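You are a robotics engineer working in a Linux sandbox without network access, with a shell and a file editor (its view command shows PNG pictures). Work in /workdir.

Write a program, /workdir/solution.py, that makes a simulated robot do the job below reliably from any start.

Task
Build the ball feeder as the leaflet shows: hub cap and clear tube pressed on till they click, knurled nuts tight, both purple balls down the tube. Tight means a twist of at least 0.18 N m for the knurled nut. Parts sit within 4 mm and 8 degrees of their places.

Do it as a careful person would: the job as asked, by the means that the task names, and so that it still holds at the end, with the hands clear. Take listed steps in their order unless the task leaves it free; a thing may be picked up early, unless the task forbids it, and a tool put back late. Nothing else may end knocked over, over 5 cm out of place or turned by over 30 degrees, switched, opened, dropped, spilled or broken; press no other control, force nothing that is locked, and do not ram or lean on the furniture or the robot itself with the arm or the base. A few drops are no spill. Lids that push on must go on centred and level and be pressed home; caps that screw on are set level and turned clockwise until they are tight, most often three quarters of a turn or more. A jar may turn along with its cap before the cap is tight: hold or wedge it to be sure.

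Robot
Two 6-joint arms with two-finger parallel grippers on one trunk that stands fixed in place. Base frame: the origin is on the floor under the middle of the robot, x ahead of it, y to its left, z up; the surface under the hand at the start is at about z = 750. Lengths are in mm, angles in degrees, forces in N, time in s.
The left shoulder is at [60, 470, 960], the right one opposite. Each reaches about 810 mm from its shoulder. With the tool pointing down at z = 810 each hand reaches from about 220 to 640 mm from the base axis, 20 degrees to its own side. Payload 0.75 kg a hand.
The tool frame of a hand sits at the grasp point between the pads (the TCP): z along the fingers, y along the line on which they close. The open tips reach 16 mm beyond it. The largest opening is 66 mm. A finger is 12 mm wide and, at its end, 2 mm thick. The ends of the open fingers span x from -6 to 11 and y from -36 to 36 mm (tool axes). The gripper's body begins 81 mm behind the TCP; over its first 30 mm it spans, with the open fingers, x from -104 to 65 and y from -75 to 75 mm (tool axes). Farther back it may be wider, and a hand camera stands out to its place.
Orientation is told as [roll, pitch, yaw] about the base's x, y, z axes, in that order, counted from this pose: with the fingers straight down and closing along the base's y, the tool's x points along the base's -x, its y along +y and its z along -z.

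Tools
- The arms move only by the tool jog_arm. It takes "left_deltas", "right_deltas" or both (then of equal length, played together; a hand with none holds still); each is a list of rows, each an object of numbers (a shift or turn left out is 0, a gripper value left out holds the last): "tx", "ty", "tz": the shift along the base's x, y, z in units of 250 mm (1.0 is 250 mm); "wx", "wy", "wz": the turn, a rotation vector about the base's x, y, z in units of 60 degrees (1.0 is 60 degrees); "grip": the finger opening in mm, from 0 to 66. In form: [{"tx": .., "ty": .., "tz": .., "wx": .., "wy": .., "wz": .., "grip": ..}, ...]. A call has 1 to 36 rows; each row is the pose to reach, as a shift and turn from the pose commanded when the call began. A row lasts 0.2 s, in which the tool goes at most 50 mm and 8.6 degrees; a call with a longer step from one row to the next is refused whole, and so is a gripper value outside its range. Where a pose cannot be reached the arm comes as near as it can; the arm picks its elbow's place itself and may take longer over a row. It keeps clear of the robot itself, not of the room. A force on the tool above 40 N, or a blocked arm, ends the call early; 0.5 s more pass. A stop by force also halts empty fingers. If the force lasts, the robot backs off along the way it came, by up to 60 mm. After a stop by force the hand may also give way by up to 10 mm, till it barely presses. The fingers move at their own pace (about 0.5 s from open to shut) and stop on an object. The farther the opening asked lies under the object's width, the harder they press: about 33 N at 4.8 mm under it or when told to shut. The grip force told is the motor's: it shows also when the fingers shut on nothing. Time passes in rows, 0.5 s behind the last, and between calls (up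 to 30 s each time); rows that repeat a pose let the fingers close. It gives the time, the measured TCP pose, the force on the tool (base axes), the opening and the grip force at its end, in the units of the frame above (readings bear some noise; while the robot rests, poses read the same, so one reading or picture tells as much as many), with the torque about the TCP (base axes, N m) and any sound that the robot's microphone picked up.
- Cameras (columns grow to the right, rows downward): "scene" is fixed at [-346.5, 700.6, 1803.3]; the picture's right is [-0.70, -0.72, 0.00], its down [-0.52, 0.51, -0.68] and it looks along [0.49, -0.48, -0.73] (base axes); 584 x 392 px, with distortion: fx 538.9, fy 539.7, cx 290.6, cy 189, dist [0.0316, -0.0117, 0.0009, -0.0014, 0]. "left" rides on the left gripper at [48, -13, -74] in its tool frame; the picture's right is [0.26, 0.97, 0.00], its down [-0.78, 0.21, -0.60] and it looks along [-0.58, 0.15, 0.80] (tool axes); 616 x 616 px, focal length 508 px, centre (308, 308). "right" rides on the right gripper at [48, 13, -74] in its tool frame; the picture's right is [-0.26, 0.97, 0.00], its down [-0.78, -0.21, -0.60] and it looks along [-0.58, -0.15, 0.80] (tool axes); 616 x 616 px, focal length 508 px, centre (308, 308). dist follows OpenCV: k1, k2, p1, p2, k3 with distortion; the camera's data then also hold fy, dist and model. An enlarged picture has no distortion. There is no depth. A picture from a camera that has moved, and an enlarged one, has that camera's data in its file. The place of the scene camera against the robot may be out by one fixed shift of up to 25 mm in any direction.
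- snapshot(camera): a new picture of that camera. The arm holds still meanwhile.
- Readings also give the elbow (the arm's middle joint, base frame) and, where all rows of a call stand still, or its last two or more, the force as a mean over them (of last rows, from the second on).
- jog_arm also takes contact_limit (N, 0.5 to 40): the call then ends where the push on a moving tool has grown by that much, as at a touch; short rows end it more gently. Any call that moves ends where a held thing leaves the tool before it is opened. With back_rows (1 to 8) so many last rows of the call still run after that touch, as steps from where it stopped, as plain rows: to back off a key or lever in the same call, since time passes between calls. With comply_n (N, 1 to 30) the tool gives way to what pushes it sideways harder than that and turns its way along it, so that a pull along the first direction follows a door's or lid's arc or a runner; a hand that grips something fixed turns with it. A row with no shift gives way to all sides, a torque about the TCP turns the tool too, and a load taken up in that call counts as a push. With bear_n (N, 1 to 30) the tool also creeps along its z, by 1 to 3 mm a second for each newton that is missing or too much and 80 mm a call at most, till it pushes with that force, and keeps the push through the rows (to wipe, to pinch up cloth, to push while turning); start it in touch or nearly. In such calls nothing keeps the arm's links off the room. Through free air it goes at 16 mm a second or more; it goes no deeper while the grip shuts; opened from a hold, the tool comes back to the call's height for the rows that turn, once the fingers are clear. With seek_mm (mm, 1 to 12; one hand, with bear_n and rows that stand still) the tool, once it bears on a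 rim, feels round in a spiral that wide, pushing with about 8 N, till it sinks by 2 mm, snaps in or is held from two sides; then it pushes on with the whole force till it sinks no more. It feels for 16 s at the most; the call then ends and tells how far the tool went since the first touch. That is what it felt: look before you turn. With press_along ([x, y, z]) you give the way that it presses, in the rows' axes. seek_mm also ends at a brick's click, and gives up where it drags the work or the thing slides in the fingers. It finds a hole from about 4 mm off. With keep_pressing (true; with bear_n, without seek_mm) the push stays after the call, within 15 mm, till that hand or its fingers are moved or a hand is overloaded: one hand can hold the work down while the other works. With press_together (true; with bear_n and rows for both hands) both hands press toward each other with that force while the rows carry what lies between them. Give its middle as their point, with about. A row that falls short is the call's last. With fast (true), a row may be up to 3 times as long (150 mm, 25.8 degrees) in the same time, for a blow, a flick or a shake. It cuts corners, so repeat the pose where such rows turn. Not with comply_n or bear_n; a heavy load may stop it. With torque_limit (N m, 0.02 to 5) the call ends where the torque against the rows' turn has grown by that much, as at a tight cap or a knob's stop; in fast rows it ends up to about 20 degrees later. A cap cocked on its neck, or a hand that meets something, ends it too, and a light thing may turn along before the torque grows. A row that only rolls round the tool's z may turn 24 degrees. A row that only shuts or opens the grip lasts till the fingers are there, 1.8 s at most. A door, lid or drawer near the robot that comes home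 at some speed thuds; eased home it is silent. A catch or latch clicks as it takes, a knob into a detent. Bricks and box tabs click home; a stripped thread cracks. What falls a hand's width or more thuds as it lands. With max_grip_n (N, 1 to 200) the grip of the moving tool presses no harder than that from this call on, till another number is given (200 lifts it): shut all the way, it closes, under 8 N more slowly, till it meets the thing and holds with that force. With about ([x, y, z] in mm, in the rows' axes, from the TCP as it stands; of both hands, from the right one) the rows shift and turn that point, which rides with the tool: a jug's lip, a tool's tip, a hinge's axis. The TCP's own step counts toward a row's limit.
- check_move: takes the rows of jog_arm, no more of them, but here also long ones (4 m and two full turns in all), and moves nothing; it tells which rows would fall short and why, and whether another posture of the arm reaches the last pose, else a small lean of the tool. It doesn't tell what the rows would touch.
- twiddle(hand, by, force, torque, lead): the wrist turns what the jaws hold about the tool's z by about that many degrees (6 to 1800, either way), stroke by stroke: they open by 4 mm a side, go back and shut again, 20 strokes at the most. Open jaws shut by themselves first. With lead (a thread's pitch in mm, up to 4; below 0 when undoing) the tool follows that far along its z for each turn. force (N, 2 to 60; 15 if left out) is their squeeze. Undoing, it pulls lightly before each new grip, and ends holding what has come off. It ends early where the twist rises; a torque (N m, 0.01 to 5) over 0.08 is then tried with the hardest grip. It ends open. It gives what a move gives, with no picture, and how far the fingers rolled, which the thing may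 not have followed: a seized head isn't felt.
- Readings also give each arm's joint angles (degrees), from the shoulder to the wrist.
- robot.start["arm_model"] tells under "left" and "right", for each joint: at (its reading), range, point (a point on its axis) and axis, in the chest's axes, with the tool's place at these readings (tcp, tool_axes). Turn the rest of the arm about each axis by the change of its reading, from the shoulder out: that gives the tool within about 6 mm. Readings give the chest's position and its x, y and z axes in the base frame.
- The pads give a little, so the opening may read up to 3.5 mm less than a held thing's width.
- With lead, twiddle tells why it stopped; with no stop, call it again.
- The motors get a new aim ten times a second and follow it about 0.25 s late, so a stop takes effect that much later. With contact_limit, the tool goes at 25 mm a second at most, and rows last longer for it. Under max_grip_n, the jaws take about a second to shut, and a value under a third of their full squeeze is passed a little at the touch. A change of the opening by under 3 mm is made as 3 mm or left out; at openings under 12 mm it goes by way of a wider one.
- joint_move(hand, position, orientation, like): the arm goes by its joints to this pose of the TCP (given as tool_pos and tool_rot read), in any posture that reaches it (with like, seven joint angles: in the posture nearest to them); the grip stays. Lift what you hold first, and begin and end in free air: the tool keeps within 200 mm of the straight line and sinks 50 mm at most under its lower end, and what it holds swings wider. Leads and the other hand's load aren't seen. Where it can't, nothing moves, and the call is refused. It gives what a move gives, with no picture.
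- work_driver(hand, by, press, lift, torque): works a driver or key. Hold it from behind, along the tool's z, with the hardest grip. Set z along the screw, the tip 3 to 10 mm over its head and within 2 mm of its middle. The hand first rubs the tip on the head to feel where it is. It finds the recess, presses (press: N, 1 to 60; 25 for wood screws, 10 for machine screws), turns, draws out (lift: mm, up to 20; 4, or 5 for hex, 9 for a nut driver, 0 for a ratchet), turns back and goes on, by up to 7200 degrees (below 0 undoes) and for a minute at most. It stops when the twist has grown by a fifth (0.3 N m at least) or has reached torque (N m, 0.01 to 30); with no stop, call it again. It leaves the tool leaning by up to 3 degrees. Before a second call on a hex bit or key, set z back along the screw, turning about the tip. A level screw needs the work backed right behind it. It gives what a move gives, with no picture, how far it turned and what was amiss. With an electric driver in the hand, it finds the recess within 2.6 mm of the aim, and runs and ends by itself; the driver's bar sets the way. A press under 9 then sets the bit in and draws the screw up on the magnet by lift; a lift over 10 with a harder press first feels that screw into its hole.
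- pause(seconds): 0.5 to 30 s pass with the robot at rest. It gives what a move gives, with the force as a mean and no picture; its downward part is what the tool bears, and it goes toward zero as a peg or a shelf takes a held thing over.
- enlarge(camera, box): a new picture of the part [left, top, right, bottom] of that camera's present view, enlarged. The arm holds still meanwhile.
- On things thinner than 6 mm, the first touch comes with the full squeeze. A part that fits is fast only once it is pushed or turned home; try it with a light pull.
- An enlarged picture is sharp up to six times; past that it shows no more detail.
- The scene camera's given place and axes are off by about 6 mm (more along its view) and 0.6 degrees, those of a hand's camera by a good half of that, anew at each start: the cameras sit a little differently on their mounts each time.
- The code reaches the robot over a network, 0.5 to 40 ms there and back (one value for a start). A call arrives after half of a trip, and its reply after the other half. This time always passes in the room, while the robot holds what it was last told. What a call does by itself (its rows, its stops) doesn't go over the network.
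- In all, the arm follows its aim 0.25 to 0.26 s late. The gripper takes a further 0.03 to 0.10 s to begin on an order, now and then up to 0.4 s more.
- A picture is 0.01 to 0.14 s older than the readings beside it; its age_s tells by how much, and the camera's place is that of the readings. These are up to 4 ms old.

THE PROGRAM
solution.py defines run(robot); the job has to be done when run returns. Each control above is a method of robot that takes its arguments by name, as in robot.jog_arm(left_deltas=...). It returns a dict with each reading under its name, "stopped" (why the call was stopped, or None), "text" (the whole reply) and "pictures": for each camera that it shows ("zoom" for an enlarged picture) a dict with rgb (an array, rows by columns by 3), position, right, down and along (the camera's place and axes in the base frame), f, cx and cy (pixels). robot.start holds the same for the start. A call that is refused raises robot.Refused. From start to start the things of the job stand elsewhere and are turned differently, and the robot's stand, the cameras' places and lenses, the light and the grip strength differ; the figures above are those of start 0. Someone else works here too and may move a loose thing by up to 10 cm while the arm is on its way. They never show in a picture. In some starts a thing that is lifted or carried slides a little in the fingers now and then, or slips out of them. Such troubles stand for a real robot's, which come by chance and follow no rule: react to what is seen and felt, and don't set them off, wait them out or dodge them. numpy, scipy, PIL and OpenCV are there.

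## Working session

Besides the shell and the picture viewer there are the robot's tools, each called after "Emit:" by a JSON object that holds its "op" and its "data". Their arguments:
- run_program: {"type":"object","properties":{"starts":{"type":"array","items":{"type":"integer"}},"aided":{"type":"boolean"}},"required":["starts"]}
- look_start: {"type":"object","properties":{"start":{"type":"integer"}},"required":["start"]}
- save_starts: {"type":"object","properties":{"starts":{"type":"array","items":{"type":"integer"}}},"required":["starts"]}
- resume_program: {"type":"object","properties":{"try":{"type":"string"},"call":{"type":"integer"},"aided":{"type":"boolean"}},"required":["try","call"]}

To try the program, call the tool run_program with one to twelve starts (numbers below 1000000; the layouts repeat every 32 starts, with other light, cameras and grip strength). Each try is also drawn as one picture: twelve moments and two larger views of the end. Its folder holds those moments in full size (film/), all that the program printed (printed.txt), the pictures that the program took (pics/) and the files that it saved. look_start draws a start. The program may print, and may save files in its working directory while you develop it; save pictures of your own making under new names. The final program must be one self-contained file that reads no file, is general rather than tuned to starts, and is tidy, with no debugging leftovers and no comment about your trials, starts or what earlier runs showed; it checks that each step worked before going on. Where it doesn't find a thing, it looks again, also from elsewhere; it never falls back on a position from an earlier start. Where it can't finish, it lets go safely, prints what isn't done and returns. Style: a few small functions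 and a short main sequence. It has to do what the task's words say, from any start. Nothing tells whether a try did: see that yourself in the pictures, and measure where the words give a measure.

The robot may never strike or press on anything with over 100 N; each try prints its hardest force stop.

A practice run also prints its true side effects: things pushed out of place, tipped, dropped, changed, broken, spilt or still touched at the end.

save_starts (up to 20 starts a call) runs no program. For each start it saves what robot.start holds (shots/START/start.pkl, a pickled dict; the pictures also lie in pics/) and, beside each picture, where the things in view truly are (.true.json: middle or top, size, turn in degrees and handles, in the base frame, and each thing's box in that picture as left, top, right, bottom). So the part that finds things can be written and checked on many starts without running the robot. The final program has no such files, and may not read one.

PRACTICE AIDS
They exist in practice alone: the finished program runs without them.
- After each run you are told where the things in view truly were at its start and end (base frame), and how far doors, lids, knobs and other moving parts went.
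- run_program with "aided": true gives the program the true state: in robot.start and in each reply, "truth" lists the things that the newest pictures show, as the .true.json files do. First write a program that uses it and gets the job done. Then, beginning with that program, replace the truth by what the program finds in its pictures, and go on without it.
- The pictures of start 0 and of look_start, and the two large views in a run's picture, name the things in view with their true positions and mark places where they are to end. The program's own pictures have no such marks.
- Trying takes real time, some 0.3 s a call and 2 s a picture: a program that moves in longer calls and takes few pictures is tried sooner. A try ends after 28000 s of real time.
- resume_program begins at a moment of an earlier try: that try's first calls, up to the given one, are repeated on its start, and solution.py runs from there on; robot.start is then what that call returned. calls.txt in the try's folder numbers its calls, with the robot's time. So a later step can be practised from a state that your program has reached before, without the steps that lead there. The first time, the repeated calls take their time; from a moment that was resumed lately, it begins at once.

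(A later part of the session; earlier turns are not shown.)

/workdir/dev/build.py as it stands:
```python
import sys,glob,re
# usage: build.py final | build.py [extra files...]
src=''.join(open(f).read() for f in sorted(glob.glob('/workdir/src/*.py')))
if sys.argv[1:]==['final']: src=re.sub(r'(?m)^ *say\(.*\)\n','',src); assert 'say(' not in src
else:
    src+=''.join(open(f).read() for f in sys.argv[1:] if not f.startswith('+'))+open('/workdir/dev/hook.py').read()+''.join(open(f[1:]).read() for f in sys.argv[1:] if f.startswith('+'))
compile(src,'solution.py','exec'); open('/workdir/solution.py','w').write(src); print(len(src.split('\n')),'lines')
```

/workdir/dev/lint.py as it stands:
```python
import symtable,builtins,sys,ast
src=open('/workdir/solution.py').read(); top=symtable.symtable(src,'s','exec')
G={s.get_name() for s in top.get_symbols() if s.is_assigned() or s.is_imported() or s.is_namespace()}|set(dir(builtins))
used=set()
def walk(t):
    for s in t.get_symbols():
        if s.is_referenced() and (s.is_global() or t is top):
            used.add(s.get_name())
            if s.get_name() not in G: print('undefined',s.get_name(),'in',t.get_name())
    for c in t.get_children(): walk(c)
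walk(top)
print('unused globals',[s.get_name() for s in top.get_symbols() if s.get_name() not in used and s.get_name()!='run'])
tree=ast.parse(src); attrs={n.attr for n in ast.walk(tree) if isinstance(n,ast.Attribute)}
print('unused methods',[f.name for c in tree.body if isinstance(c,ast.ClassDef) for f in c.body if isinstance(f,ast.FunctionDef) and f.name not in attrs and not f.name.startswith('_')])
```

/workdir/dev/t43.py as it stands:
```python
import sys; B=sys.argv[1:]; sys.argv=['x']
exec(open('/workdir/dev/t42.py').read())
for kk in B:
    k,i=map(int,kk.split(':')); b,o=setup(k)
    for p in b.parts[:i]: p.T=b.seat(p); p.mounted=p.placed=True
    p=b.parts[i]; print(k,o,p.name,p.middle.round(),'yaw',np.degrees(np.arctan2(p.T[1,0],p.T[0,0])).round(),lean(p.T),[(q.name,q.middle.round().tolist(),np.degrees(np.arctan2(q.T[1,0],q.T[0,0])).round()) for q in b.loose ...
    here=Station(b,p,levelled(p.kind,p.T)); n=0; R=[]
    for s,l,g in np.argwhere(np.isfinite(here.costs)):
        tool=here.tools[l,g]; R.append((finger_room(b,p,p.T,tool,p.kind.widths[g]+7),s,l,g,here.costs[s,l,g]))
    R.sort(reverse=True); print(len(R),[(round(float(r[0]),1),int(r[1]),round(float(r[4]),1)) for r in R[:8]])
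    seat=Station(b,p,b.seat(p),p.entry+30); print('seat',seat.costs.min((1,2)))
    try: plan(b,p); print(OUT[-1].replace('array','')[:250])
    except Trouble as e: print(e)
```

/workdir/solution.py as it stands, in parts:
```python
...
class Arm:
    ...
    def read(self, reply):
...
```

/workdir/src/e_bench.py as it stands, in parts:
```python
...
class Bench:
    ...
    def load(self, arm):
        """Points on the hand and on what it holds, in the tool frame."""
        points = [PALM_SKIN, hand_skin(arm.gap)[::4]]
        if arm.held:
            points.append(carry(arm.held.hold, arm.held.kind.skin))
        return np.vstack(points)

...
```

```bash
cd /workdir && export OMP_NUM_THREADS=1 && sed -i 's/n=0; R=\[\]/RR=[]/; s/R\.append/RR.append/; s/R\.sort/RR.sort/; s/len(R),/len(RR),/; s/in R\[:8\]/in RR[:8]/' dev/t43.py && python3 dev/t43.py 29:4; grep -v done tmp/t42.txt | cut -c1-220 | tail -n +4; tail -1 tmp/t42.txt
```

```text
29 [440  60 757] cap [-117.  -96.    7.] yaw 39.0 0.0 [('bridge', [-102.0, -117.0, 17.0], np.float64(-11.0)), ('tube', [-107.0, -199.0, 13.0], np.float64(56.0))]
1774 [(0.7, 0, 0.4), (-0.2, 0, 0.6), (-0.2, 0, 0.6), (-0.5, 0, 0.3), (-0.8, 0, 0.4), (-1.0, 0, 1.2), (-1.0, 0, 0.8), (-1.1, 0, 0.8)]
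seat [0.01 0.31]
no way to carry the cap
done 50
```

```bash
cd /workdir && for d in runs/010_start* runs/026_start*; do echo $d $(stat -c %y $d/pics/000_left.png | cut -c12-19) $(stat -c %y $d/log.txt | cut -c12-19) $(stat -c %y $d/film.png | cut -c12-19); done; ls runs | cut -c1-3 | uniq -c | tr '\n' ' '; python3 - <<'E'
import pickle,glob
for d in sorted(glob.glob('/workdir/runs/026_start*')+glob.glob('/workdir/runs/024_start*')):
    r=pickle.load(open(d+'/rec.pkl','rb')); N=r['notes']; print(d[-12:],'real %.0f sim %.0f'%(sum(x[2] for x in N),sum(x[3] for x in N)),'snap real %.0f'%sum(x[2] for x in N if x[1]=='snapshot'))
E
nproc; grep -v done tmp/t42.txt | cut -c1-220 | tail -n +4; tail -1 tmp/t42.txt
```

```text
runs/010_start0 00:00:00 02:50:47 00:00:00
runs/010_start1 00:00:00 02:51:26 00:00:00
runs/010_start10 00:00:00 02:51:28 00:00:00
runs/010_start11 00:00:00 02:50:49 00:00:00
runs/010_start12 00:00:00 02:51:31 00:00:00
runs/010_start14 00:00:00 02:50:05 00:00:00
runs/010_start15 00:00:00 02:50:46 00:00:00
runs/010_start2 00:00:00 02:50:05 00:00:00
runs/010_start4 00:00:00 02:49:57 00:00:00
runs/010_start6 00:00:00 02:50:01 00:00:00
runs/010_start7 00:00:00 02:51:33 00:00:00
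runs/010_start9 00:00:00 02:50:42 00:00:00
runs/026_start16 00:00:00 16:39:46 00:00:00
runs/026_start17 00:00:00 15:00:17 00:00:00
runs/026_start18 00:00:00 16:10:29 00:00:00
runs/026_start19 00:00:00 15:08:31 00:00:00
runs/026_start20 00:00:00 15:35:36 00:00:00
runs/026_start21 00:00:00 15:48:29 00:00:00
      1 002       1 003       1 004       4 005       1 006       3 007       2 008       3 009      12 010       1 011       2 012       2 013       2 014       1 015       1 016       1 017       6 018       4 019       6 020       6 021       1 022       7 023       6 024       1 025       6 026       1 027 /024_start11 real 2497 sim 1358 snap real 184
/024_start14 real 2683 sim 1611 snap real 236
s/024_start2 real 2796 sim 1456 snap real 197
s/024_start3 real 3093 sim 1704 snap real 216
s/024_start6 real 3846 sim 2085 snap real 259
s/024_start7 real 2541 sim 1393 snap real 195
/026_start16 real 6647 sim 3262 snap real 562
/026_start17 real 723 sim 457 snap real 108
/026_start18 real 4736 sim 2596 snap real 557
/026_start19 real 1220 sim 694 snap real 133
/026_start20 real 2884 sim 1326 snap real 200
/026_start21 real 3635 sim 1669 snap real 242
2
done 55
```

```bash
cd /workdir && ps aux | grep -E "python3" | grep -v grep | head; cat tmp/t42.txt | tail -15; python3 dev/lint.py; wc -l src/*.py
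```

```text
agent    10351  0.0  0.0   7696  3240 ?        S    16:51   0:00 timeout 1500 python3 dev/t42.py 0 150
done 41
done 42
done 43
done 44
done 45
done 46
done 47
done 48
done 49
done 50
done 51
done 52
done 53
done 54
done 55
unused globals ['FINGER_ROOT', 'BOTH_Y', 'BOTH_X', '_os', '_TRUTH', '_keep', 'a', 'b']
unused methods []
   182 src/a_geometry.py
   136 src/b_models.py
   245 src/c_view.py
   233 src/cc_find.py
   253 src/d_arm.py
   260 src/e_bench.py
   135 src/f_plan.py
   232 src/g_handle.py
   164 src/h_mount.py
   132 src/i_nut.py
   105 src/j_main.py
  2077 total
```

```bash
cd /workdir && kill 10351 10353; python3 dev/build.py && python3 -c "import ast;ast.parse(open('solution.py').read())" && wc -l solution.py && grep -n "x_tamp\|STATE" solution.py | head; cat src/j_main.py
```

```text
2119 lines
2118 solution.py


# ---------------------------------------------------------------- the job

TRIES = 7


def note_fall(bench, part, T):
    """Notes where to look for a part that has slipped out at the pose T: it may have dropped into its seat."""
    part.fall = np.r_[carry(T, part.kind.shape.middle)[:2], 20]
    if norm((T - bench.seat(part))[:2, 3]) < 4:
        part.T, part.placed = bench.seat(part), part.name not in CLICKING


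def free_hand(bench, arm):
    """Lets the hand press on nothing and raises it, opened unless it still holds its part."""
    arm.read(bench.robot.pause(seconds=1))
    part, tool = arm.held, arm.tool()
    if arm.lost_hold():
        say("   LOST", part.name, arm.gap, arm.tool()[:3, 3])
        note_fall(bench, part, tool @ part.hold)
        arm.held = None
    arm.relax()
    if bench.clearance(carry(tool, bench.load(arm))) < 20:
        if arm.held:
            arm.straight(above(tool, part.entry + 25), pace=7)
        else:
            arm.grip(max(arm.gap, min(arm.gap + 10, NUT_GAP)))
            arm.straight(tool @ pose((0, 0, -15)), above(tool @ pose((0, 0, -45)), 25))


def recover(bench, thorough):
    """Frees the hands after trouble, and finds out how the work stands."""
    for arm in bench.arms:
        free_hand(bench, arm)
    bench.allow_slide()
    bench.find_base()
    if thorough:
        views = [view for arm in bench.arms for view in bench.sweep(arm)]
        for part in bench.loose():
            if not bench.perched(part):
                part.T = None
        survey(bench, views)
    for arm in bench.arms:
        if arm.held:
            set_aside(bench, arm)


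def explore(bench):
    """Calibrates both arms and finds the base and the parts."""
    views = [view for arm in bench.arms for view in bench.calibrate(arm)]
    bench.move_base(bench.follow_base(views)[0])
    survey(bench, views)


def install(bench, part):
    """Does one step of the leaflet, and tries again after trouble. True once it is done."""
    misses = 0
    for attempt in range(TRIES):
        try:
            if attempt:
                recover(bench, thorough=misses > 0 or attempt % 3 == 0)
            if not part.placed:
                (tamp if has_jammed(bench, part) and attempt % 3 else mount)(bench, part)
            (review_balls if part.name == "ball" else review)(bench, part)
            if part.name == "nut":
                tighten(bench, part)
            return True
        except (Trouble, ValueError) as trouble:
            say("TROUBLE", _tb.format_exc() if isinstance(trouble, ValueError) else trouble)
            print("%s: %s" % (part.name, trouble))
            misses += isinstance(trouble, Missing)
            if misses > 1:
                break
    return False


def clear_hands(bench):
    """Puts down what a hand still holds, and takes both arms away from the work."""
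    for _ in range(3):
        try:
            for arm in bench.arms:
                free_hand(bench, arm)
                if arm.held:
                    set_aside(bench, arm)
            for arm in bench.arms:
                bench.park(arm)
            return
        except (Trouble, ValueError) as trouble:
            print("While clearing the hands:", trouble)


def run(robot):
    bench = Bench(robot)
    say("bench", bench)
    to_do = list(bench.parts)
    try:
        explore(bench)
    except Trouble as trouble:
        print(trouble)
    else:
        while to_do and install(bench, to_do[0]):
            to_do.pop(0)
    clear_hands(bench)
    print("Not done: " + ", ".join(part.name for part in to_do) if to_do else "The ball feeder is built.")
```

Emit:
{"op": "run_program", "data": {"starts": [0,1,4,5,8,49], "aided": true}}

```text
start 0: the program ran to its end; ended at 1168 s after 630 calls; force stops 0; side effects: none; picture: runs/028_start0/film.png
truly, at the start (base frame, mm): servo middle [247.0, 243.0, 795.0], turned 115.0 degrees; ball chute middle [246.0, 1.0, 771.0], turned 82.0 degrees; shelf plate middle [425.0, -160.0, 767.0], turned -90.0 degrees; pocket wheel middle [386.0, 371.0, 772.0], turned 42.0 degrees; tube bridge middle [340.0, -287.0, 771.0], turned -9.0 degrees; purple ball middle [252.0, 109.0, 766.0], turned -154.0 degrees; purple ball middle [226.0, 319.0, 766.0], turned -16.0 degrees; knurled nut middle [258.0, -81.0, 764.0], turned 32.0 degrees; knurled nut middle [371.0, -153.0, 764.0], turned -88.0 degrees; hub cap middle [358.0, -48.0, 764.0], turned -9.0 degrees; clear tube middle [321.0, 200.0, 770.0], turned 77.0 degrees; feeder base middle [390.0, 60.0, 807.0], turned -90.0 degrees; green work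 board middle [340.0, 60.0, 757.0], turned -90.0 degrees; ball feeder leaflet middle [572.0, 30.0, 883.0], turned -90.0 degrees; craft stick middle [495.0, -350.0, 751.0], turned -78.0 degrees; green ball middle [539.0, -437.0, 769.0], turned 90.0 degrees
truly, at the end (base frame, mm): servo middle [431.0, 202.0, 822.0], turned -39.0 degrees; ball chute middle [449.0, 153.0, 799.0], turned -39.0 degrees; shelf plate middle [457.0, 220.0, 813.0], turned -39.0 degrees; pocket wheel middle [442.0, 198.0, 837.0], turned 141.0 degrees; tube bridge middle [460.0, 222.0, 833.0], turned -40.0 degrees; purple ball middle [254.0, 108.0, 766.0], turned -154.0 degrees; purple ball middle [228.0, 318.0, 766.0], turned -17.0 degrees; knurled nut middle [372.0, -154.0, 764.0], turned -88.0 degrees; hub cap middle [446.0, 199.0, 859.0], turned -4.0 degrees; clear tube middle [318.0, 203.0, 769.0], turned 83.0 degrees; fn key middle [577.0, 523.0, 854.0], slid to -0.0 (shut 0.0, open 2.0); alt key middle [589.0, 506.0, 854.0], slid to -0.0 (shut 0.0, open 2.0); ctrl key middle [565.0, 540.0, 854.0], slid to -0.0 (shut 0.0, open 2.0); space key middle [625.0, 454.0, 854.0], slid to -0.0 (shut 0.0, open 2.0); Z key middle [604.0, 524.0, 854.0], slid to -0.0 (shut 0.0, open 2.0); left shift key middle [588.0, 546.0, 854.0], slid to -0.0 (shut 0.0, open 2.0)
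truly, parts that move: ctrl key slides from 0 (shut) to 2 (open) mm: -0 at the start, -0 to -0 on the way, -0 at the end; fn key slides from 0 (shut) to 2 (open) mm: -0 at the start, -0 to -0 on the way, -0 at the end; alt key slides from 0 (shut) to 2 (open) mm: -0 at the start, -0 to -0 on the way, -0 at the end; space key slides from 0 (shut) to 2 (open) mm: -0 at the start, -0 to -0 on the way, -0 at the end; Z key slides from 0 (shut) to 2 (open) mm: -0 at the start, -0 to -0 on the way, -0 at the end; left shift key slides from 0 (shut) to 2 (open) mm: -0 at the start, -0 to -0 on the way, -0 at the end; carrying handle turns from 0 (shut) to 90 (open) degrees: 0 at the start, 0 to 0 on the way, 0 at the end; right arrow key slides from 0 (shut) to 2 (open) mm: -0 at the start, -0 to -0 on the way, -0 at the end
nut: the nut does not sit in its place
nut: the left arm: stopped in row 7 (left hand): the arm was blocked; the commanded pose is now the measured one
nut: the left arm: stopped in row 7 (left hand): the held thing left the tool; the commanded pose is now the measured one
nut: the feeder's base was not found
nut: the feeder's base was not found
nut: the feeder's base was not found
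nut: the feeder's base was not found
Not done: nut, nut, tube, ball, ball

start 1: the program ran to its end; ended at 1485 s after 790 calls; force stops 0; side effects: none; picture: runs/028_start1/film.png
truly, at the start (base frame, mm): servo middle [330.0, -59.0, 795.0], turned -156.0 degrees; ball chute middle [396.0, 142.0, 771.0], turned -2.0 degrees; shelf plate middle [475.0, -310.0, 767.0], turned -90.0 degrees; pocket wheel middle [439.0, 265.0, 770.0], turned -115.0 degrees; tube bridge middle [402.0, -310.0, 774.0], turned -90.0 degrees; purple ball middle [322.0, 200.0, 774.0], turned 165.0 degrees; purple ball middle [439.0, 133.0, 766.0], turned -112.0 degrees; knurled nut middle [270.0, -154.0, 764.0], turned -154.0 degrees; knurled nut middle [308.0, -205.0, 764.0], turned -169.0 degrees; hub cap middle [324.0, -13.0, 764.0], turned -156.0 degrees; clear tube middle [274.0, -287.0, 770.0], turned 67.0 degrees; green work board middle [390.0, -90.0, 757.0], turned -90.0 degrees; feeder base middle [440.0, -90.0, 807.0], turned -90.0 degrees; ball feeder leaflet middle [622.0, -120.0, 883.0], turned -90.0 degrees; craft stick middle [545.0, -500.0, 751.0], turned -78.0 degrees; green ball middle [589.0, -587.0, 769.0], turned 90.0 degrees
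truly, at the end (base frame, mm): servo middle [443.0, -76.0, 813.0], turned -90.0 degrees; ball chute middle [421.0, -123.0, 789.0], turned -90.0 degrees; shelf plate middle [474.0, -86.0, 810.0], turned -90.0 degrees; pocket wheel middle [443.0, -86.0, 829.0], turned 90.0 degrees; tube bridge middle [475.0, -85.0, 830.0], turned -90.0 degrees; purple ball middle [475.0, -85.0, 841.0], turned 141.0 degrees; knurled nut middle [475.0, -24.0, 848.0], turned -90.0 degrees; knurled nut middle [475.0, -148.0, 848.0], turned -172.0 degrees; hub cap middle [443.0, -86.0, 851.0], turned 64.0 degrees; clear tube middle [475.0, -85.0, 867.0], turned 137.0 degrees; pencil middle [530.0, 540.0, 754.0], turned -70.0 degrees; craft stick middle [545.0, -500.0, 751.0], turned -78.0 degrees; green ball middle [589.0, -587.0, 769.0], turned 90.0 degrees; yellow ball middle [582.0, -606.0, 769.0], turned -90.0 degrees; cardboard sheet middle [370.0, 632.0, 751.0], turned -82.0 degrees; blue ball middle [608.0, -595.0, 769.0], turned 90.0 degrees
truly, parts that move: carrying handle turns from 0 (shut) to 90 (open) degrees: 0 at the start, 0 to 0 on the way, 0 at the end; fn key slides from 0 (shut) to 2 (open) mm: -0 at the start, -0 to -0 on the way, -0 at the end; alt key slides from 0 (shut) to 2 (open) mm: -0 at the start, -0 to -0 on the way, -0 at the end; left shift key slides from 0 (shut) to 2 (open) mm: -0 at the start, -0 to -0 on the way, -0 at the end; Z key slides from 0 (shut) to 2 (open) mm: -0 at the start, -0 to -0 on the way, -0 at the end; X key slides from 0 (shut) to 2 (open) mm: -0 at the start, -0 to -0 on the way, -0 at the end; space key slides from 0 (shut) to 2 (open) mm: -0 at the start, -0 to -0 on the way, -0 at the end; A key slides from 0 (shut) to 2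 (open) mm: -0 at the start, -0 to -0 on the way, -0 at the end
The ball feeder is built.

start 4: the program ran to its end; ended at 1485 s after 793 calls; force stops 0; side effects: none; picture: runs/028_start4/film.png
truly, at the start (base frame, mm): servo middle [269.0, 164.0, 795.0], turned 79.0 degrees; ball chute middle [416.0, 196.0, 771.0], turned 168.0 degrees; shelf plate middle [475.0, -160.0, 767.0], turned -90.0 degrees; pocket wheel middle [450.0, 410.0, 771.0], turned -41.0 degrees; tube bridge middle [274.0, -110.0, 774.0], turned -85.0 degrees; purple ball middle [300.0, 104.0, 766.0], turned 96.0 degrees; purple ball middle [500.0, 181.0, 766.0], turned 77.0 degrees; knurled nut middle [291.0, 13.0, 764.0], turned -61.0 degrees; knurled nut middle [407.0, -238.0, 764.0], turned 22.0 degrees; hub cap middle [337.0, -189.0, 764.0], turned 70.0 degrees; clear tube middle [383.0, -53.0, 770.0], turned 13.0 degrees; green work board middle [390.0, 60.0, 757.0], turned -90.0 degrees; feeder base middle [440.0, 60.0, 807.0], turned -90.0 degrees; craft stick middle [545.0, -350.0, 751.0], turned -78.0 degrees; ball feeder leaflet middle [622.0, 30.0, 883.0], turned -90.0 degrees; green ball middle [589.0, -437.0, 769.0], turned 90.0 degrees
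truly, at the end (base frame, mm): servo middle [447.0, 65.0, 813.0], turned -90.0 degrees; ball chute middle [425.0, 18.0, 789.0], turned -90.0 degrees; shelf plate middle [479.0, 55.0, 810.0], turned -90.0 degrees; pocket wheel middle [447.0, 56.0, 829.0], turned 179.0 degrees; tube bridge middle [479.0, 56.0, 830.0], turned -90.0 degrees; purple ball middle [480.0, 56.0, 841.0], turned 159.0 degrees; knurled nut middle [479.0, 117.0, 848.0], turned 178.0 degrees; knurled nut middle [479.0, -7.0, 848.0], turned -84.0 degrees; hub cap middle [447.0, 55.0, 851.0], turned -32.0 degrees; clear tube middle [479.0, 56.0, 867.0], turned -144.0 degrees; space key middle [675.0, 454.0, 854.0], slid to -0.0 (shut 0.0, open 2.0); N key middle [702.0, 456.0, 854.0], slid to -0.0 (shut 0.0, open 2.0); left arrow key middle [711.0, 403.0, 854.0], slid to -0.0 (shut 0.0, open 2.0); M key middle [711.0, 442.0, 854.0], slid to -0.0 (shut 0.0, open 2.0); yellow ball middle [582.0, -456.0, 769.0], turned -90.0 degrees; comma key middle [721.0, 428.0, 854.0], slid to -0.0 (shut 0.0, open 2.0)
truly, parts that move: ctrl key slides from 0 (shut) to 2 (open) mm: -0 at the start, -0 to -0 on the way, -0 at the end; fn key slides from 0 (shut) to 2 (open) mm: -0 at the start, -0 to -0 on the way, -0 at the end; alt key slides from 0 (shut) to 2 (open) mm: -0 at the start, -0 to -0 on the way, -0 at the end; space key slides from 0 (shut) to 2 (open) mm: -0 at the start, -0 to -0 on the way, -0 at the end; left shift key slides from 0 (shut) to 2 (open) mm: -0 at the start, -0 to -0 on the way, -0 at the end; carrying handle turns from 0 (shut) to 90 (open) degrees: 0 at the start, 0 to 0 on the way, 0 at the end; left arrow key slides from 0 (shut) to 2 (open) mm: -0 at the start, -0 to -0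 on the way, -0 at the end; Z key slides from 0 (shut) to 2 (open) mm: -0 at the start, -0 to -0 on the way, -0 at the end
chute: the chute is not where it was
The ball feeder is built.

start 5: the program ran to its end; ended at 1426 s after 847 calls; force stops 0; side effects: none; picture: runs/028_start5/film.png
truly, at the start (base frame, mm): servo middle [384.0, 1.0, 795.0], turned -55.0 degrees; ball chute middle [385.0, -153.0, 771.0], turned -21.0 degrees; shelf plate middle [525.0, -210.0, 767.0], turned -90.0 degrees; pocket wheel middle [516.0, 313.0, 772.0], turned -152.0 degrees; tube bridge middle [452.0, -210.0, 774.0], turned -90.0 degrees; purple ball middle [332.0, 179.0, 766.0], turned 142.0 degrees; purple ball middle [500.0, 168.0, 766.0], turned 109.0 degrees; knurled nut middle [327.0, -242.0, 764.0], turned -13.0 degrees; knurled nut middle [434.0, -328.0, 764.0], turned 5.0 degrees; hub cap middle [321.0, -8.0, 764.0], turned -38.0 degrees; clear tube middle [352.0, -299.0, 770.0], turned -5.0 degrees; green work board middle [440.0, 10.0, 757.0], turned -90.0 degrees; feeder base middle [490.0, 10.0, 807.0], turned -90.0 degrees; ball feeder leaflet middle [672.0, -20.0, 883.0], turned -90.0 degrees; craft stick middle [595.0, -400.0, 751.0], turned -78.0 degrees
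truly, at the end (base frame, mm): servo middle [502.0, 15.0, 813.0], turned -94.0 degrees; ball chute middle [477.0, -30.0, 789.0], turned -94.0 degrees; shelf plate middle [533.0, 3.0, 810.0], turned -94.0 degrees; pocket wheel middle [501.0, 5.0, 829.0], turned 85.0 degrees; tube bridge middle [534.0, 3.0, 830.0], turned -94.0 degrees; purple ball middle [534.0, 4.0, 841.0], turned 166.0 degrees; knurled nut middle [538.0, 64.0, 848.0], turned -171.0 degrees; knurled nut middle [529.0, -59.0, 848.0], turned 136.0 degrees; hub cap middle [501.0, 5.0, 851.0], turned -75.0 degrees; clear tube middle [534.0, 3.0, 867.0], turned -170.0 degrees; ctrl key middle [665.0, 490.0, 854.0], slid to -0.0 (shut 0.0, open 2.0); fn key middle [677.0, 473.0, 854.0], slid to -0.0 (shut 0.0, open 2.0); alt key middle [689.0, 456.0, 854.0], slid to -0.0 (shut 0.0, open 2.0); left shift key middle [688.0, 496.0, 854.0], slid to -0.0 (shut 0.0, open 2.0); Z key middle [704.0, 474.0, 854.0], slid to -0.0 (shut 0.0, open 2.0); X key middle [713.0, 460.0, 854.0], slid to -0.0 (shut 0.0, open 2.0)
truly, parts that move: ctrl key slides from 0 (shut) to 2 (open) mm: -0 at the start, -0 to -0 on the way, -0 at the end; fn key slides from 0 (shut) to 2 (open) mm: -0 at the start, -0 to -0 on the way, -0 at the end; alt key slides from 0 (shut) to 2 (open) mm: -0 at the start, -0 to -0 on the way, -0 at the end; left shift key slides from 0 (shut) to 2 (open) mm: -0 at the start, -0 to -0 on the way, -0 at the end; Z key slides from 0 (shut) to 2 (open) mm: -0 at the start, -0 to -0 on the way, -0 at the end; X key slides from 0 (shut) to 2 (open) mm: -0 at the start, -0 to -0 on the way, -0 at the end; space key slides from 0 (shut) to 2 (open) mm: -0 at the start, -0 to -0 on the way, -0 at the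 end; carrying handle turns from 0 (shut) to 90 (open) degrees: 0 at the start, 0 to 0 on the way, 0 at the end
shelf: the right arm: stopped in row 7 (right hand): the held thing left the tool; the commanded pose is now the measured one
The ball feeder is built.

start 8: the program ran to its end; ended at 1533 s after 807 calls; force stops 0; side effects: none; picture: runs/028_start8/film.png
truly, at the start (base frame, mm): servo middle [410.0, 205.0, 795.0], turned -90.0 degrees; ball chute middle [334.0, 212.0, 771.0], turned -13.0 degrees; shelf plate middle [425.0, -160.0, 767.0], turned -90.0 degrees; pocket wheel middle [392.0, 375.0, 772.0], turned -14.0 degrees; tube bridge middle [352.0, -160.0, 774.0], turned -90.0 degrees; purple ball middle [422.0, 299.0, 766.0], turned 0.0 degrees; purple ball middle [442.0, 241.0, 766.0], turned -92.0 degrees; knurled nut middle [224.0, -159.0, 764.0], turned 70.0 degrees; knurled nut middle [283.0, -69.0, 764.0], turned 81.0 degrees; hub cap middle [229.0, 322.0, 764.0], turned 148.0 degrees; clear tube middle [229.0, 94.0, 770.0], turned -3.0 degrees; feeder base middle [390.0, 60.0, 807.0], turned -90.0 degrees; green work board middle [340.0, 60.0, 757.0], turned -90.0 degrees; ball feeder leaflet middle [572.0, 30.0, 883.0], turned -90.0 degrees; left arrow key middle [661.0, 403.0, 854.0], slid to -0.0 (shut 0.0, open 2.0); up arrow key middle [673.0, 386.0, 854.0], slid to -0.0 (shut 0.0, open 2.0)
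truly, at the end (base frame, mm): servo middle [392.0, 66.0, 813.0], turned -87.0 degrees; ball chute middle [373.0, 18.0, 789.0], turned -87.0 degrees; shelf plate middle [424.0, 57.0, 810.0], turned -87.0 degrees; pocket wheel middle [393.0, 56.0, 829.0], turned -86.0 degrees; tube bridge middle [424.0, 57.0, 830.0], turned -87.0 degrees; purple ball middle [425.0, 59.0, 822.0], turned -109.0 degrees; purple ball middle [424.0, 56.0, 841.0], turned 159.0 degrees; knurled nut middle [428.0, -4.0, 848.0], turned 52.0 degrees; knurled nut middle [421.0, 119.0, 848.0], turned 159.0 degrees; hub cap middle [393.0, 56.0, 851.0], turned 116.0 degrees; clear tube middle [424.0, 57.0, 867.0], turned -163.0 degrees; yellow ball middle [532.0, -456.0, 769.0], turned -90.0 degrees; green ball middle [539.0, -437.0, 769.0], turned 90.0 degrees; red ball middle [550.0, -463.0, 769.0], turned 90.0 degrees; blue ball middle [558.0, -445.0, 769.0], turned 90.0 degrees; ball dish middle [545.0, -450.0, 768.0], turned -90.0 degrees
truly, parts that move: left arrow key slides from 0 (shut) to 2 (open) mm: -0 at the start, -0 to -0 on the way, -0 at the end; up arrow key slides from 0 (shut) to 2 (open) mm: -0 at the start, -0 to -0 on the way, -0 at the end; ctrl key slides from 0 (shut) to 2 (open) mm: -0 at the start, -0 to -0 on the way, -0 at the end; fn key slides from 0 (shut) to 2 (open) mm: -0 at the start, -0 to -0 on the way, -0 at the end; alt key slides from 0 (shut) to 2 (open) mm: -0 at the start, -0 to -0 on the way, -0 at the end; space key slides from 0 (shut) to 2 (open) mm: -0 at the start, -0 to -0 on the way, -0 at the end; Z key slides from 0 (shut) to 2 (open) mm: -0 at the start, -0 to -0 on the way, -0 at the end; carrying handle turns from 0 (shut) to 90 (open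) degrees: 0 at the start, 0 to 0 on the way, 0 at the end
The ball feeder is built.

start 49: the program ran to its end; ended at 1400 s after 761 calls; force stops 0; side effects: none; picture: runs/028_start49/film.png
truly, at the start (base frame, mm): servo middle [288.0, 137.0, 795.0], turned 132.0 degrees; ball chute middle [492.0, 56.0, 771.0], turned 165.0 degrees; shelf plate middle [475.0, -310.0, 767.0], turned -90.0 degrees; pocket wheel middle [455.0, 216.0, 772.0], turned -13.0 degrees; tube bridge middle [402.0, -310.0, 774.0], turned -90.0 degrees; purple ball middle [320.0, 194.0, 774.0], turned 47.0 degrees; knurled nut middle [277.0, -400.0, 764.0], turned 71.0 degrees; knurled nut middle [286.0, -313.0, 764.0], turned 89.0 degrees; hub cap middle [427.0, 85.0, 764.0], turned -6.0 degrees; clear tube middle [335.0, 7.0, 770.0], turned 54.0 degrees; green work board middle [390.0, -90.0, 757.0], turned -90.0 degrees; feeder base middle [440.0, -90.0, 807.0], turned -90.0 degrees; ball feeder leaflet middle [622.0, -120.0, 883.0], turned -90.0 degrees; craft stick middle [545.0, -500.0, 751.0], turned -78.0 degrees; carrying handle middle [677.0, 242.0, 793.0], turned to 0.0 degrees (shut 0.0, open 90.0); space key middle [675.0, 304.0, 854.0], slid to -0.0 (shut 0.0, open 2.0)
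truly, at the end (base frame, mm): servo middle [441.0, -75.0, 813.0], turned -89.0 degrees; ball chute middle [420.0, -123.0, 789.0], turned -90.0 degrees; shelf plate middle [473.0, -85.0, 810.0], turned -90.0 degrees; pocket wheel middle [441.0, -85.0, 829.0], turned -179.0 degrees; tube bridge middle [474.0, -85.0, 830.0], turned -90.0 degrees; purple ball middle [474.0, -84.0, 841.0], turned -41.0 degrees; knurled nut middle [474.0, -147.0, 848.0], turned -81.0 degrees; knurled nut middle [473.0, -23.0, 848.0], turned -33.0 degrees; hub cap middle [441.0, -85.0, 851.0], turned -24.0 degrees; clear tube middle [474.0, -85.0, 867.0], turned 164.0 degrees; left shift key middle [638.0, 396.0, 854.0], slid to -0.0 (shut 0.0, open 2.0); pencil middle [530.0, 540.0, 754.0], turned -70.0 degrees; craft stick middle [545.0, -500.0, 751.0], turned -78.0 degrees; green ball middle [589.0, -587.0, 769.0], turned 90.0 degrees; voltage knob middle [772.0, 412.0, 864.0], turned to 110.3 degrees (shut 0.0, open 270.0); cardboard sheet middle [370.0, 632.0, 751.0], turned -82.0 degrees
truly, parts that move: carrying handle turns from 0 (shut) to 90 (open) degrees: 0 at the start, 0 to 0 on the way, 0 at the end; space key slides from 0 (shut) to 2 (open) mm: -0 at the start, -0 to -0 on the way, -0 at the end; left shift key slides from 0 (shut) to 2 (open) mm: -0 at the start, -0 to -0 on the way, -0 at the end; ctrl key slides from 0 (shut) to 2 (open) mm: -0 at the start, -0 to -0 on the way, -0 at the end; fn key slides from 0 (shut) to 2 (open) mm: -0 at the start, -0 to -0 on the way, -0 at the end; alt key slides from 0 (shut) to 2 (open) mm: -0 at the start, -0 to -0 on the way, -0 at the end; Z key slides from 0 (shut) to 2 (open) mm: -0 at the start, -0 to -0 on the way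, -0 at the end; X key slides from 0 (shut) to 2 (open) mm: -0 at the start, -0 to -0 on the way, -0 at the end
The ball feeder is built.
```

```bash
cd /workdir && python3 dev/over.py 028 0 | cut -c1-220 | tail -90
```

```text
--- start 0 [' 630 1167.9 cpu 135.467792735']
servo@34  in0.1 rv.48/.83 | chute@66  in-0.6 rv.81/.94 | shelf@98  rrr SLID in0.7 rv.87/.99 | wheel@175  in0.2 rv.90/.91 | cap@203  in0.1 rv.79/.92 | bridge@238  rrr in0.1 rv.83/.79 | nut@317  in0.1 rv.78/.76 | tighten@3
```

View /workdir/runs/028_start0/film.png

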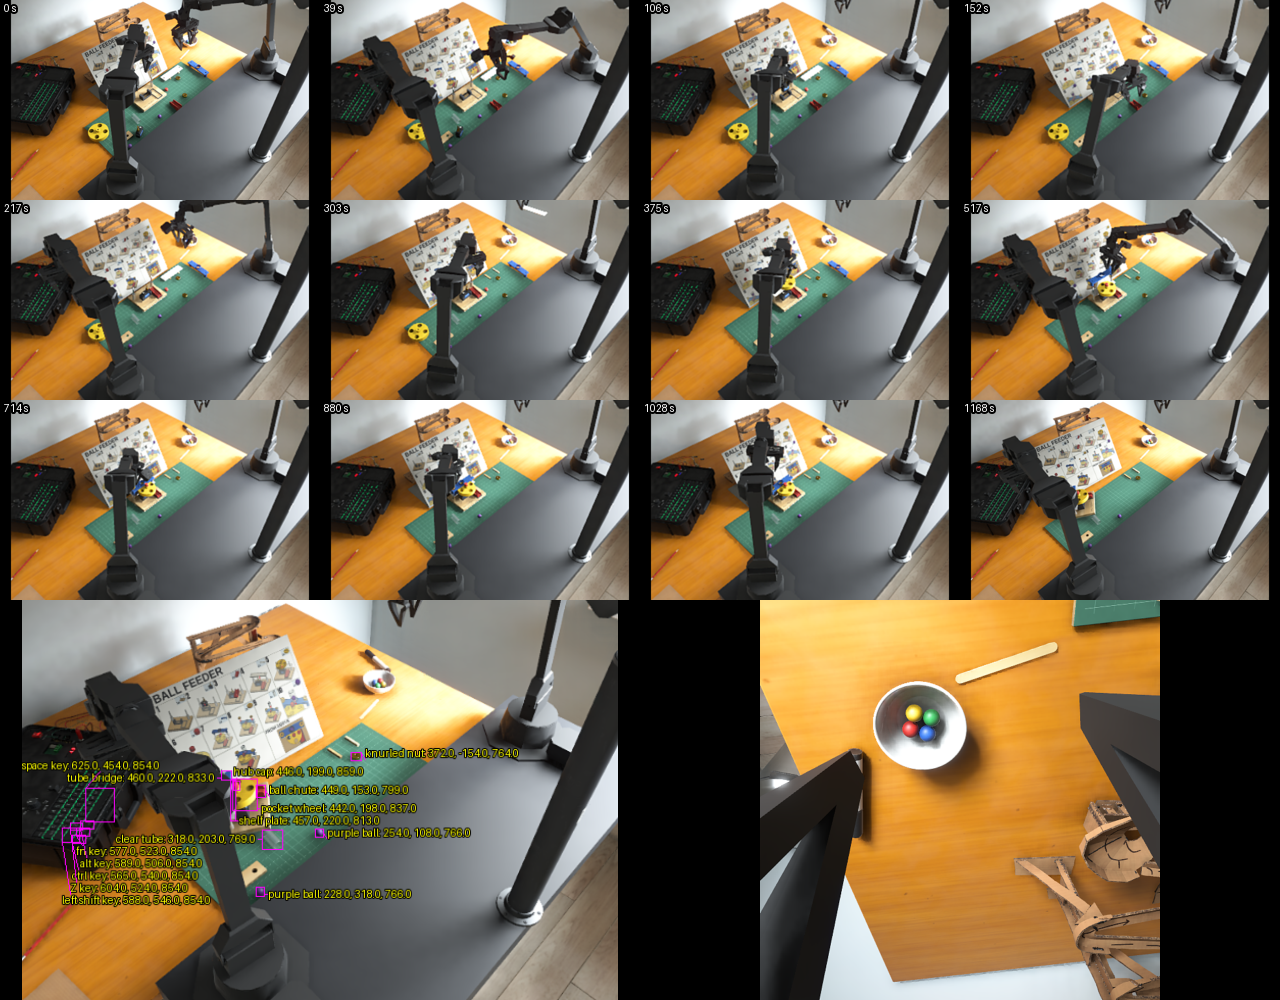

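```bash
cd /workdir && python3 dev/over.py 028 | cut -c1-1200; grep -n "" runs/028_start0/log.txt | sed -n '1,2p' | cut -c1-200; grep -n "TROUBLE\|tighten" runs/028_start0/log.txt | cut -c1-200
```

```text
--- start 0 [' 630 1167.9 cpu 135.467792735']
servo@34  in0.1 rv.48/.83 | chute@66  in-0.6 rv.81/.94 | shelf@98  rrr SLID in0.7 rv.87/.99 | wheel@175  in0.2 rv.90/.91 | cap@203  in0.1 rv.79/.92 | bridge@238  rrr in0.1 rv.83/.79 | nut@317  in0.1 rv.78/.76 | tighten@352 left tilt 0 sweep 170 ............R.R.RRR.R..R rv.73/.48 rv.77/.41 !!the nut does not sit in its place | nut@546  !!the left arm: stopped in row 7 (left han LOST !!the feeder's base was not found
--- start 1 [' 790 1485.1 cpu 122.209008892']
servo@36  in0.4 rv.41/.79 | chute@66  in-0.2 rv.88/.83 | shelf@102  in-0.3 rv.87/.97 | wheel@133  in-0.7 rv.79/.80 | cap@167  in0.0 rv.90/.95 | bridge@206  in0.1 rv.85/.83 | nut@240  in-0.1 rv.64/.74 | tighten@346 right tilt 20 sweep 110 ...................R..R rv.69/.74 | nut@518  in-0.4 rv.63/.70 | tighten@551 right tilt 0 sweep 170 ............R..R rv.58/.66 | tube@687  in0.9 pppp rv.42/.79 | ball@725  in-1.4 | ball@748  in0.3 balls [0.19 0.26]
--- start 4 [' 793 1484.6 cpu 111.181831702']
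servo@34  in0.0 rv.45/.65 | chute@69  !!the chute is not where it was | chute@87  r in-0.3 rv.79/.72 | shelf@129  r in0.5 rv.84/.97 | wheel@175  in0.4 rv.89/.90 | cap@212  in0.3 rv.91/.92 | bridge@254  in0.2 rv.84/.82 | nut@287  in-0.3 rv.75/.72 | tighten@322 left tilt 0 sweep 170 ............R..R rv.75/.81 | nut@449  in-0.6 rv.67/.61 | tighten@480 right tilt 25 sweep 90 ........................R..R rv.68/.66 | tube@697  in0.7 ppp rv.51/.85 | ball@734  in-0.9 | ball@762  in0.1 balls [0.18 0.39]
--- start 5 [' 847 1425.7 cpu 119.629605031']
servo@34  in-0.2 rv.49/.81 | chute@66  in0.2 rv.89/.62 | shelf@95  !!the right arm: stopped in row 7 (right h LOST | shelf@116  in0.3 rv.85/.97 | wheel@154  in-0.1 rv.84/.85 | cap@187  SLID in-0.1 pp rv.77/.94 | bridge@226  in-0.5 rv.81/.77 | nut@263  in-0.9 rv.76/.71 | tighten@291 left tilt 20 sweep 90 ........................R..R rv.75/.75 | nut@501  in-0.9 rv.69/.60 | tighten@531 right tilt 30 sweep 90 ..........................R..R rv.70/.68 | tube@751  in-1.5 pppp rv.47/.91 | ball@782  in-0.1 | ball@811  in0.6 balls [0.14 0.34]
--- start 8 [' 807 1533.2 cpu 108.83877773500001']
servo@34  in-0.2 rv.57/.81 | chute@62  rrr in0.3 rv.84/.94 | shelf@137  in1.1 rv.85/.98 | wheel@173  in0.4 rv.90/.91 | cap@207  SLID in0.7 rv.82/.92 | bridge@236  in0.1 rv.85/.84 | nut@269  r in-0.2 rv.76/.75 | tighten@310 left tilt 0 sweep 170 ............R..R rv.78/.82 | nut@434  in-0.8 rv.73/.68 | tighten@467 left tilt 15 sweep 110 .....................R...R..R rv.75/.86 | tube@688  rr in0.8 ppp rv.43/.89 | ball@741  in-2.7 | ball@769  in-1.0 balls [0.17 0.33]
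--- start 49 [' 761 1400.4 cpu 131.31446632499998']
servo@36   in-0.0 rv.43/.83 | chute@91   r in-0.4 rv.85/.47 | shelf@156  in-0.6 rv.83/.91 | wheel@190  r SLID in-0.1 rv.89/.92 | cap@240  in0.5 pp rv.89/.87 | bridge@271  in-0.2 rv.84/.81 | nut@302  r in-0.1 rv.73/.74 | tighten@344 right tilt 20 sweep 110 ....................R..R rv.72/.85 | nut@520  in-0.7 rv.70/.74 | tighten@546 right tilt 0 sweep 170 ............R..R rv.66/.76 | tube@667  in0.4 ppp rv.51/.84 | ball@704  in0.7 | ball@727  in-0.5 balls [0.18 0.26]
1:   9   13.7    look [ 0.02 -1.68 -1.21 -0.14  0.01  0.04]
2:  11   16.0    look [ 0.64  2.39 -0.05 -0.25  0.03 -0.13]
406: 352  688.9 ===== tighten
597: 538 1013.0 TROUBLE the nut does not sit in its place
617: 563 1053.2 TROUBLE the left arm: stopped in row 7 (left hand): the arm was blocked; the commanded pose is now the measured one
623: 568 1060.8 TROUBLE the left arm: stopped in row 7 (left hand): the held thing left the tool; the commanded pose is now the measured one
650: 583 1083.2 TROUBLE the feeder's base was not found
675: 597 1107.4 TROUBLE the feeder's base was not found
700: 611 1131.4 TROUBLE the feeder's base was not found
725: 625 1155.1 TROUBLE the feeder's base was not found
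```

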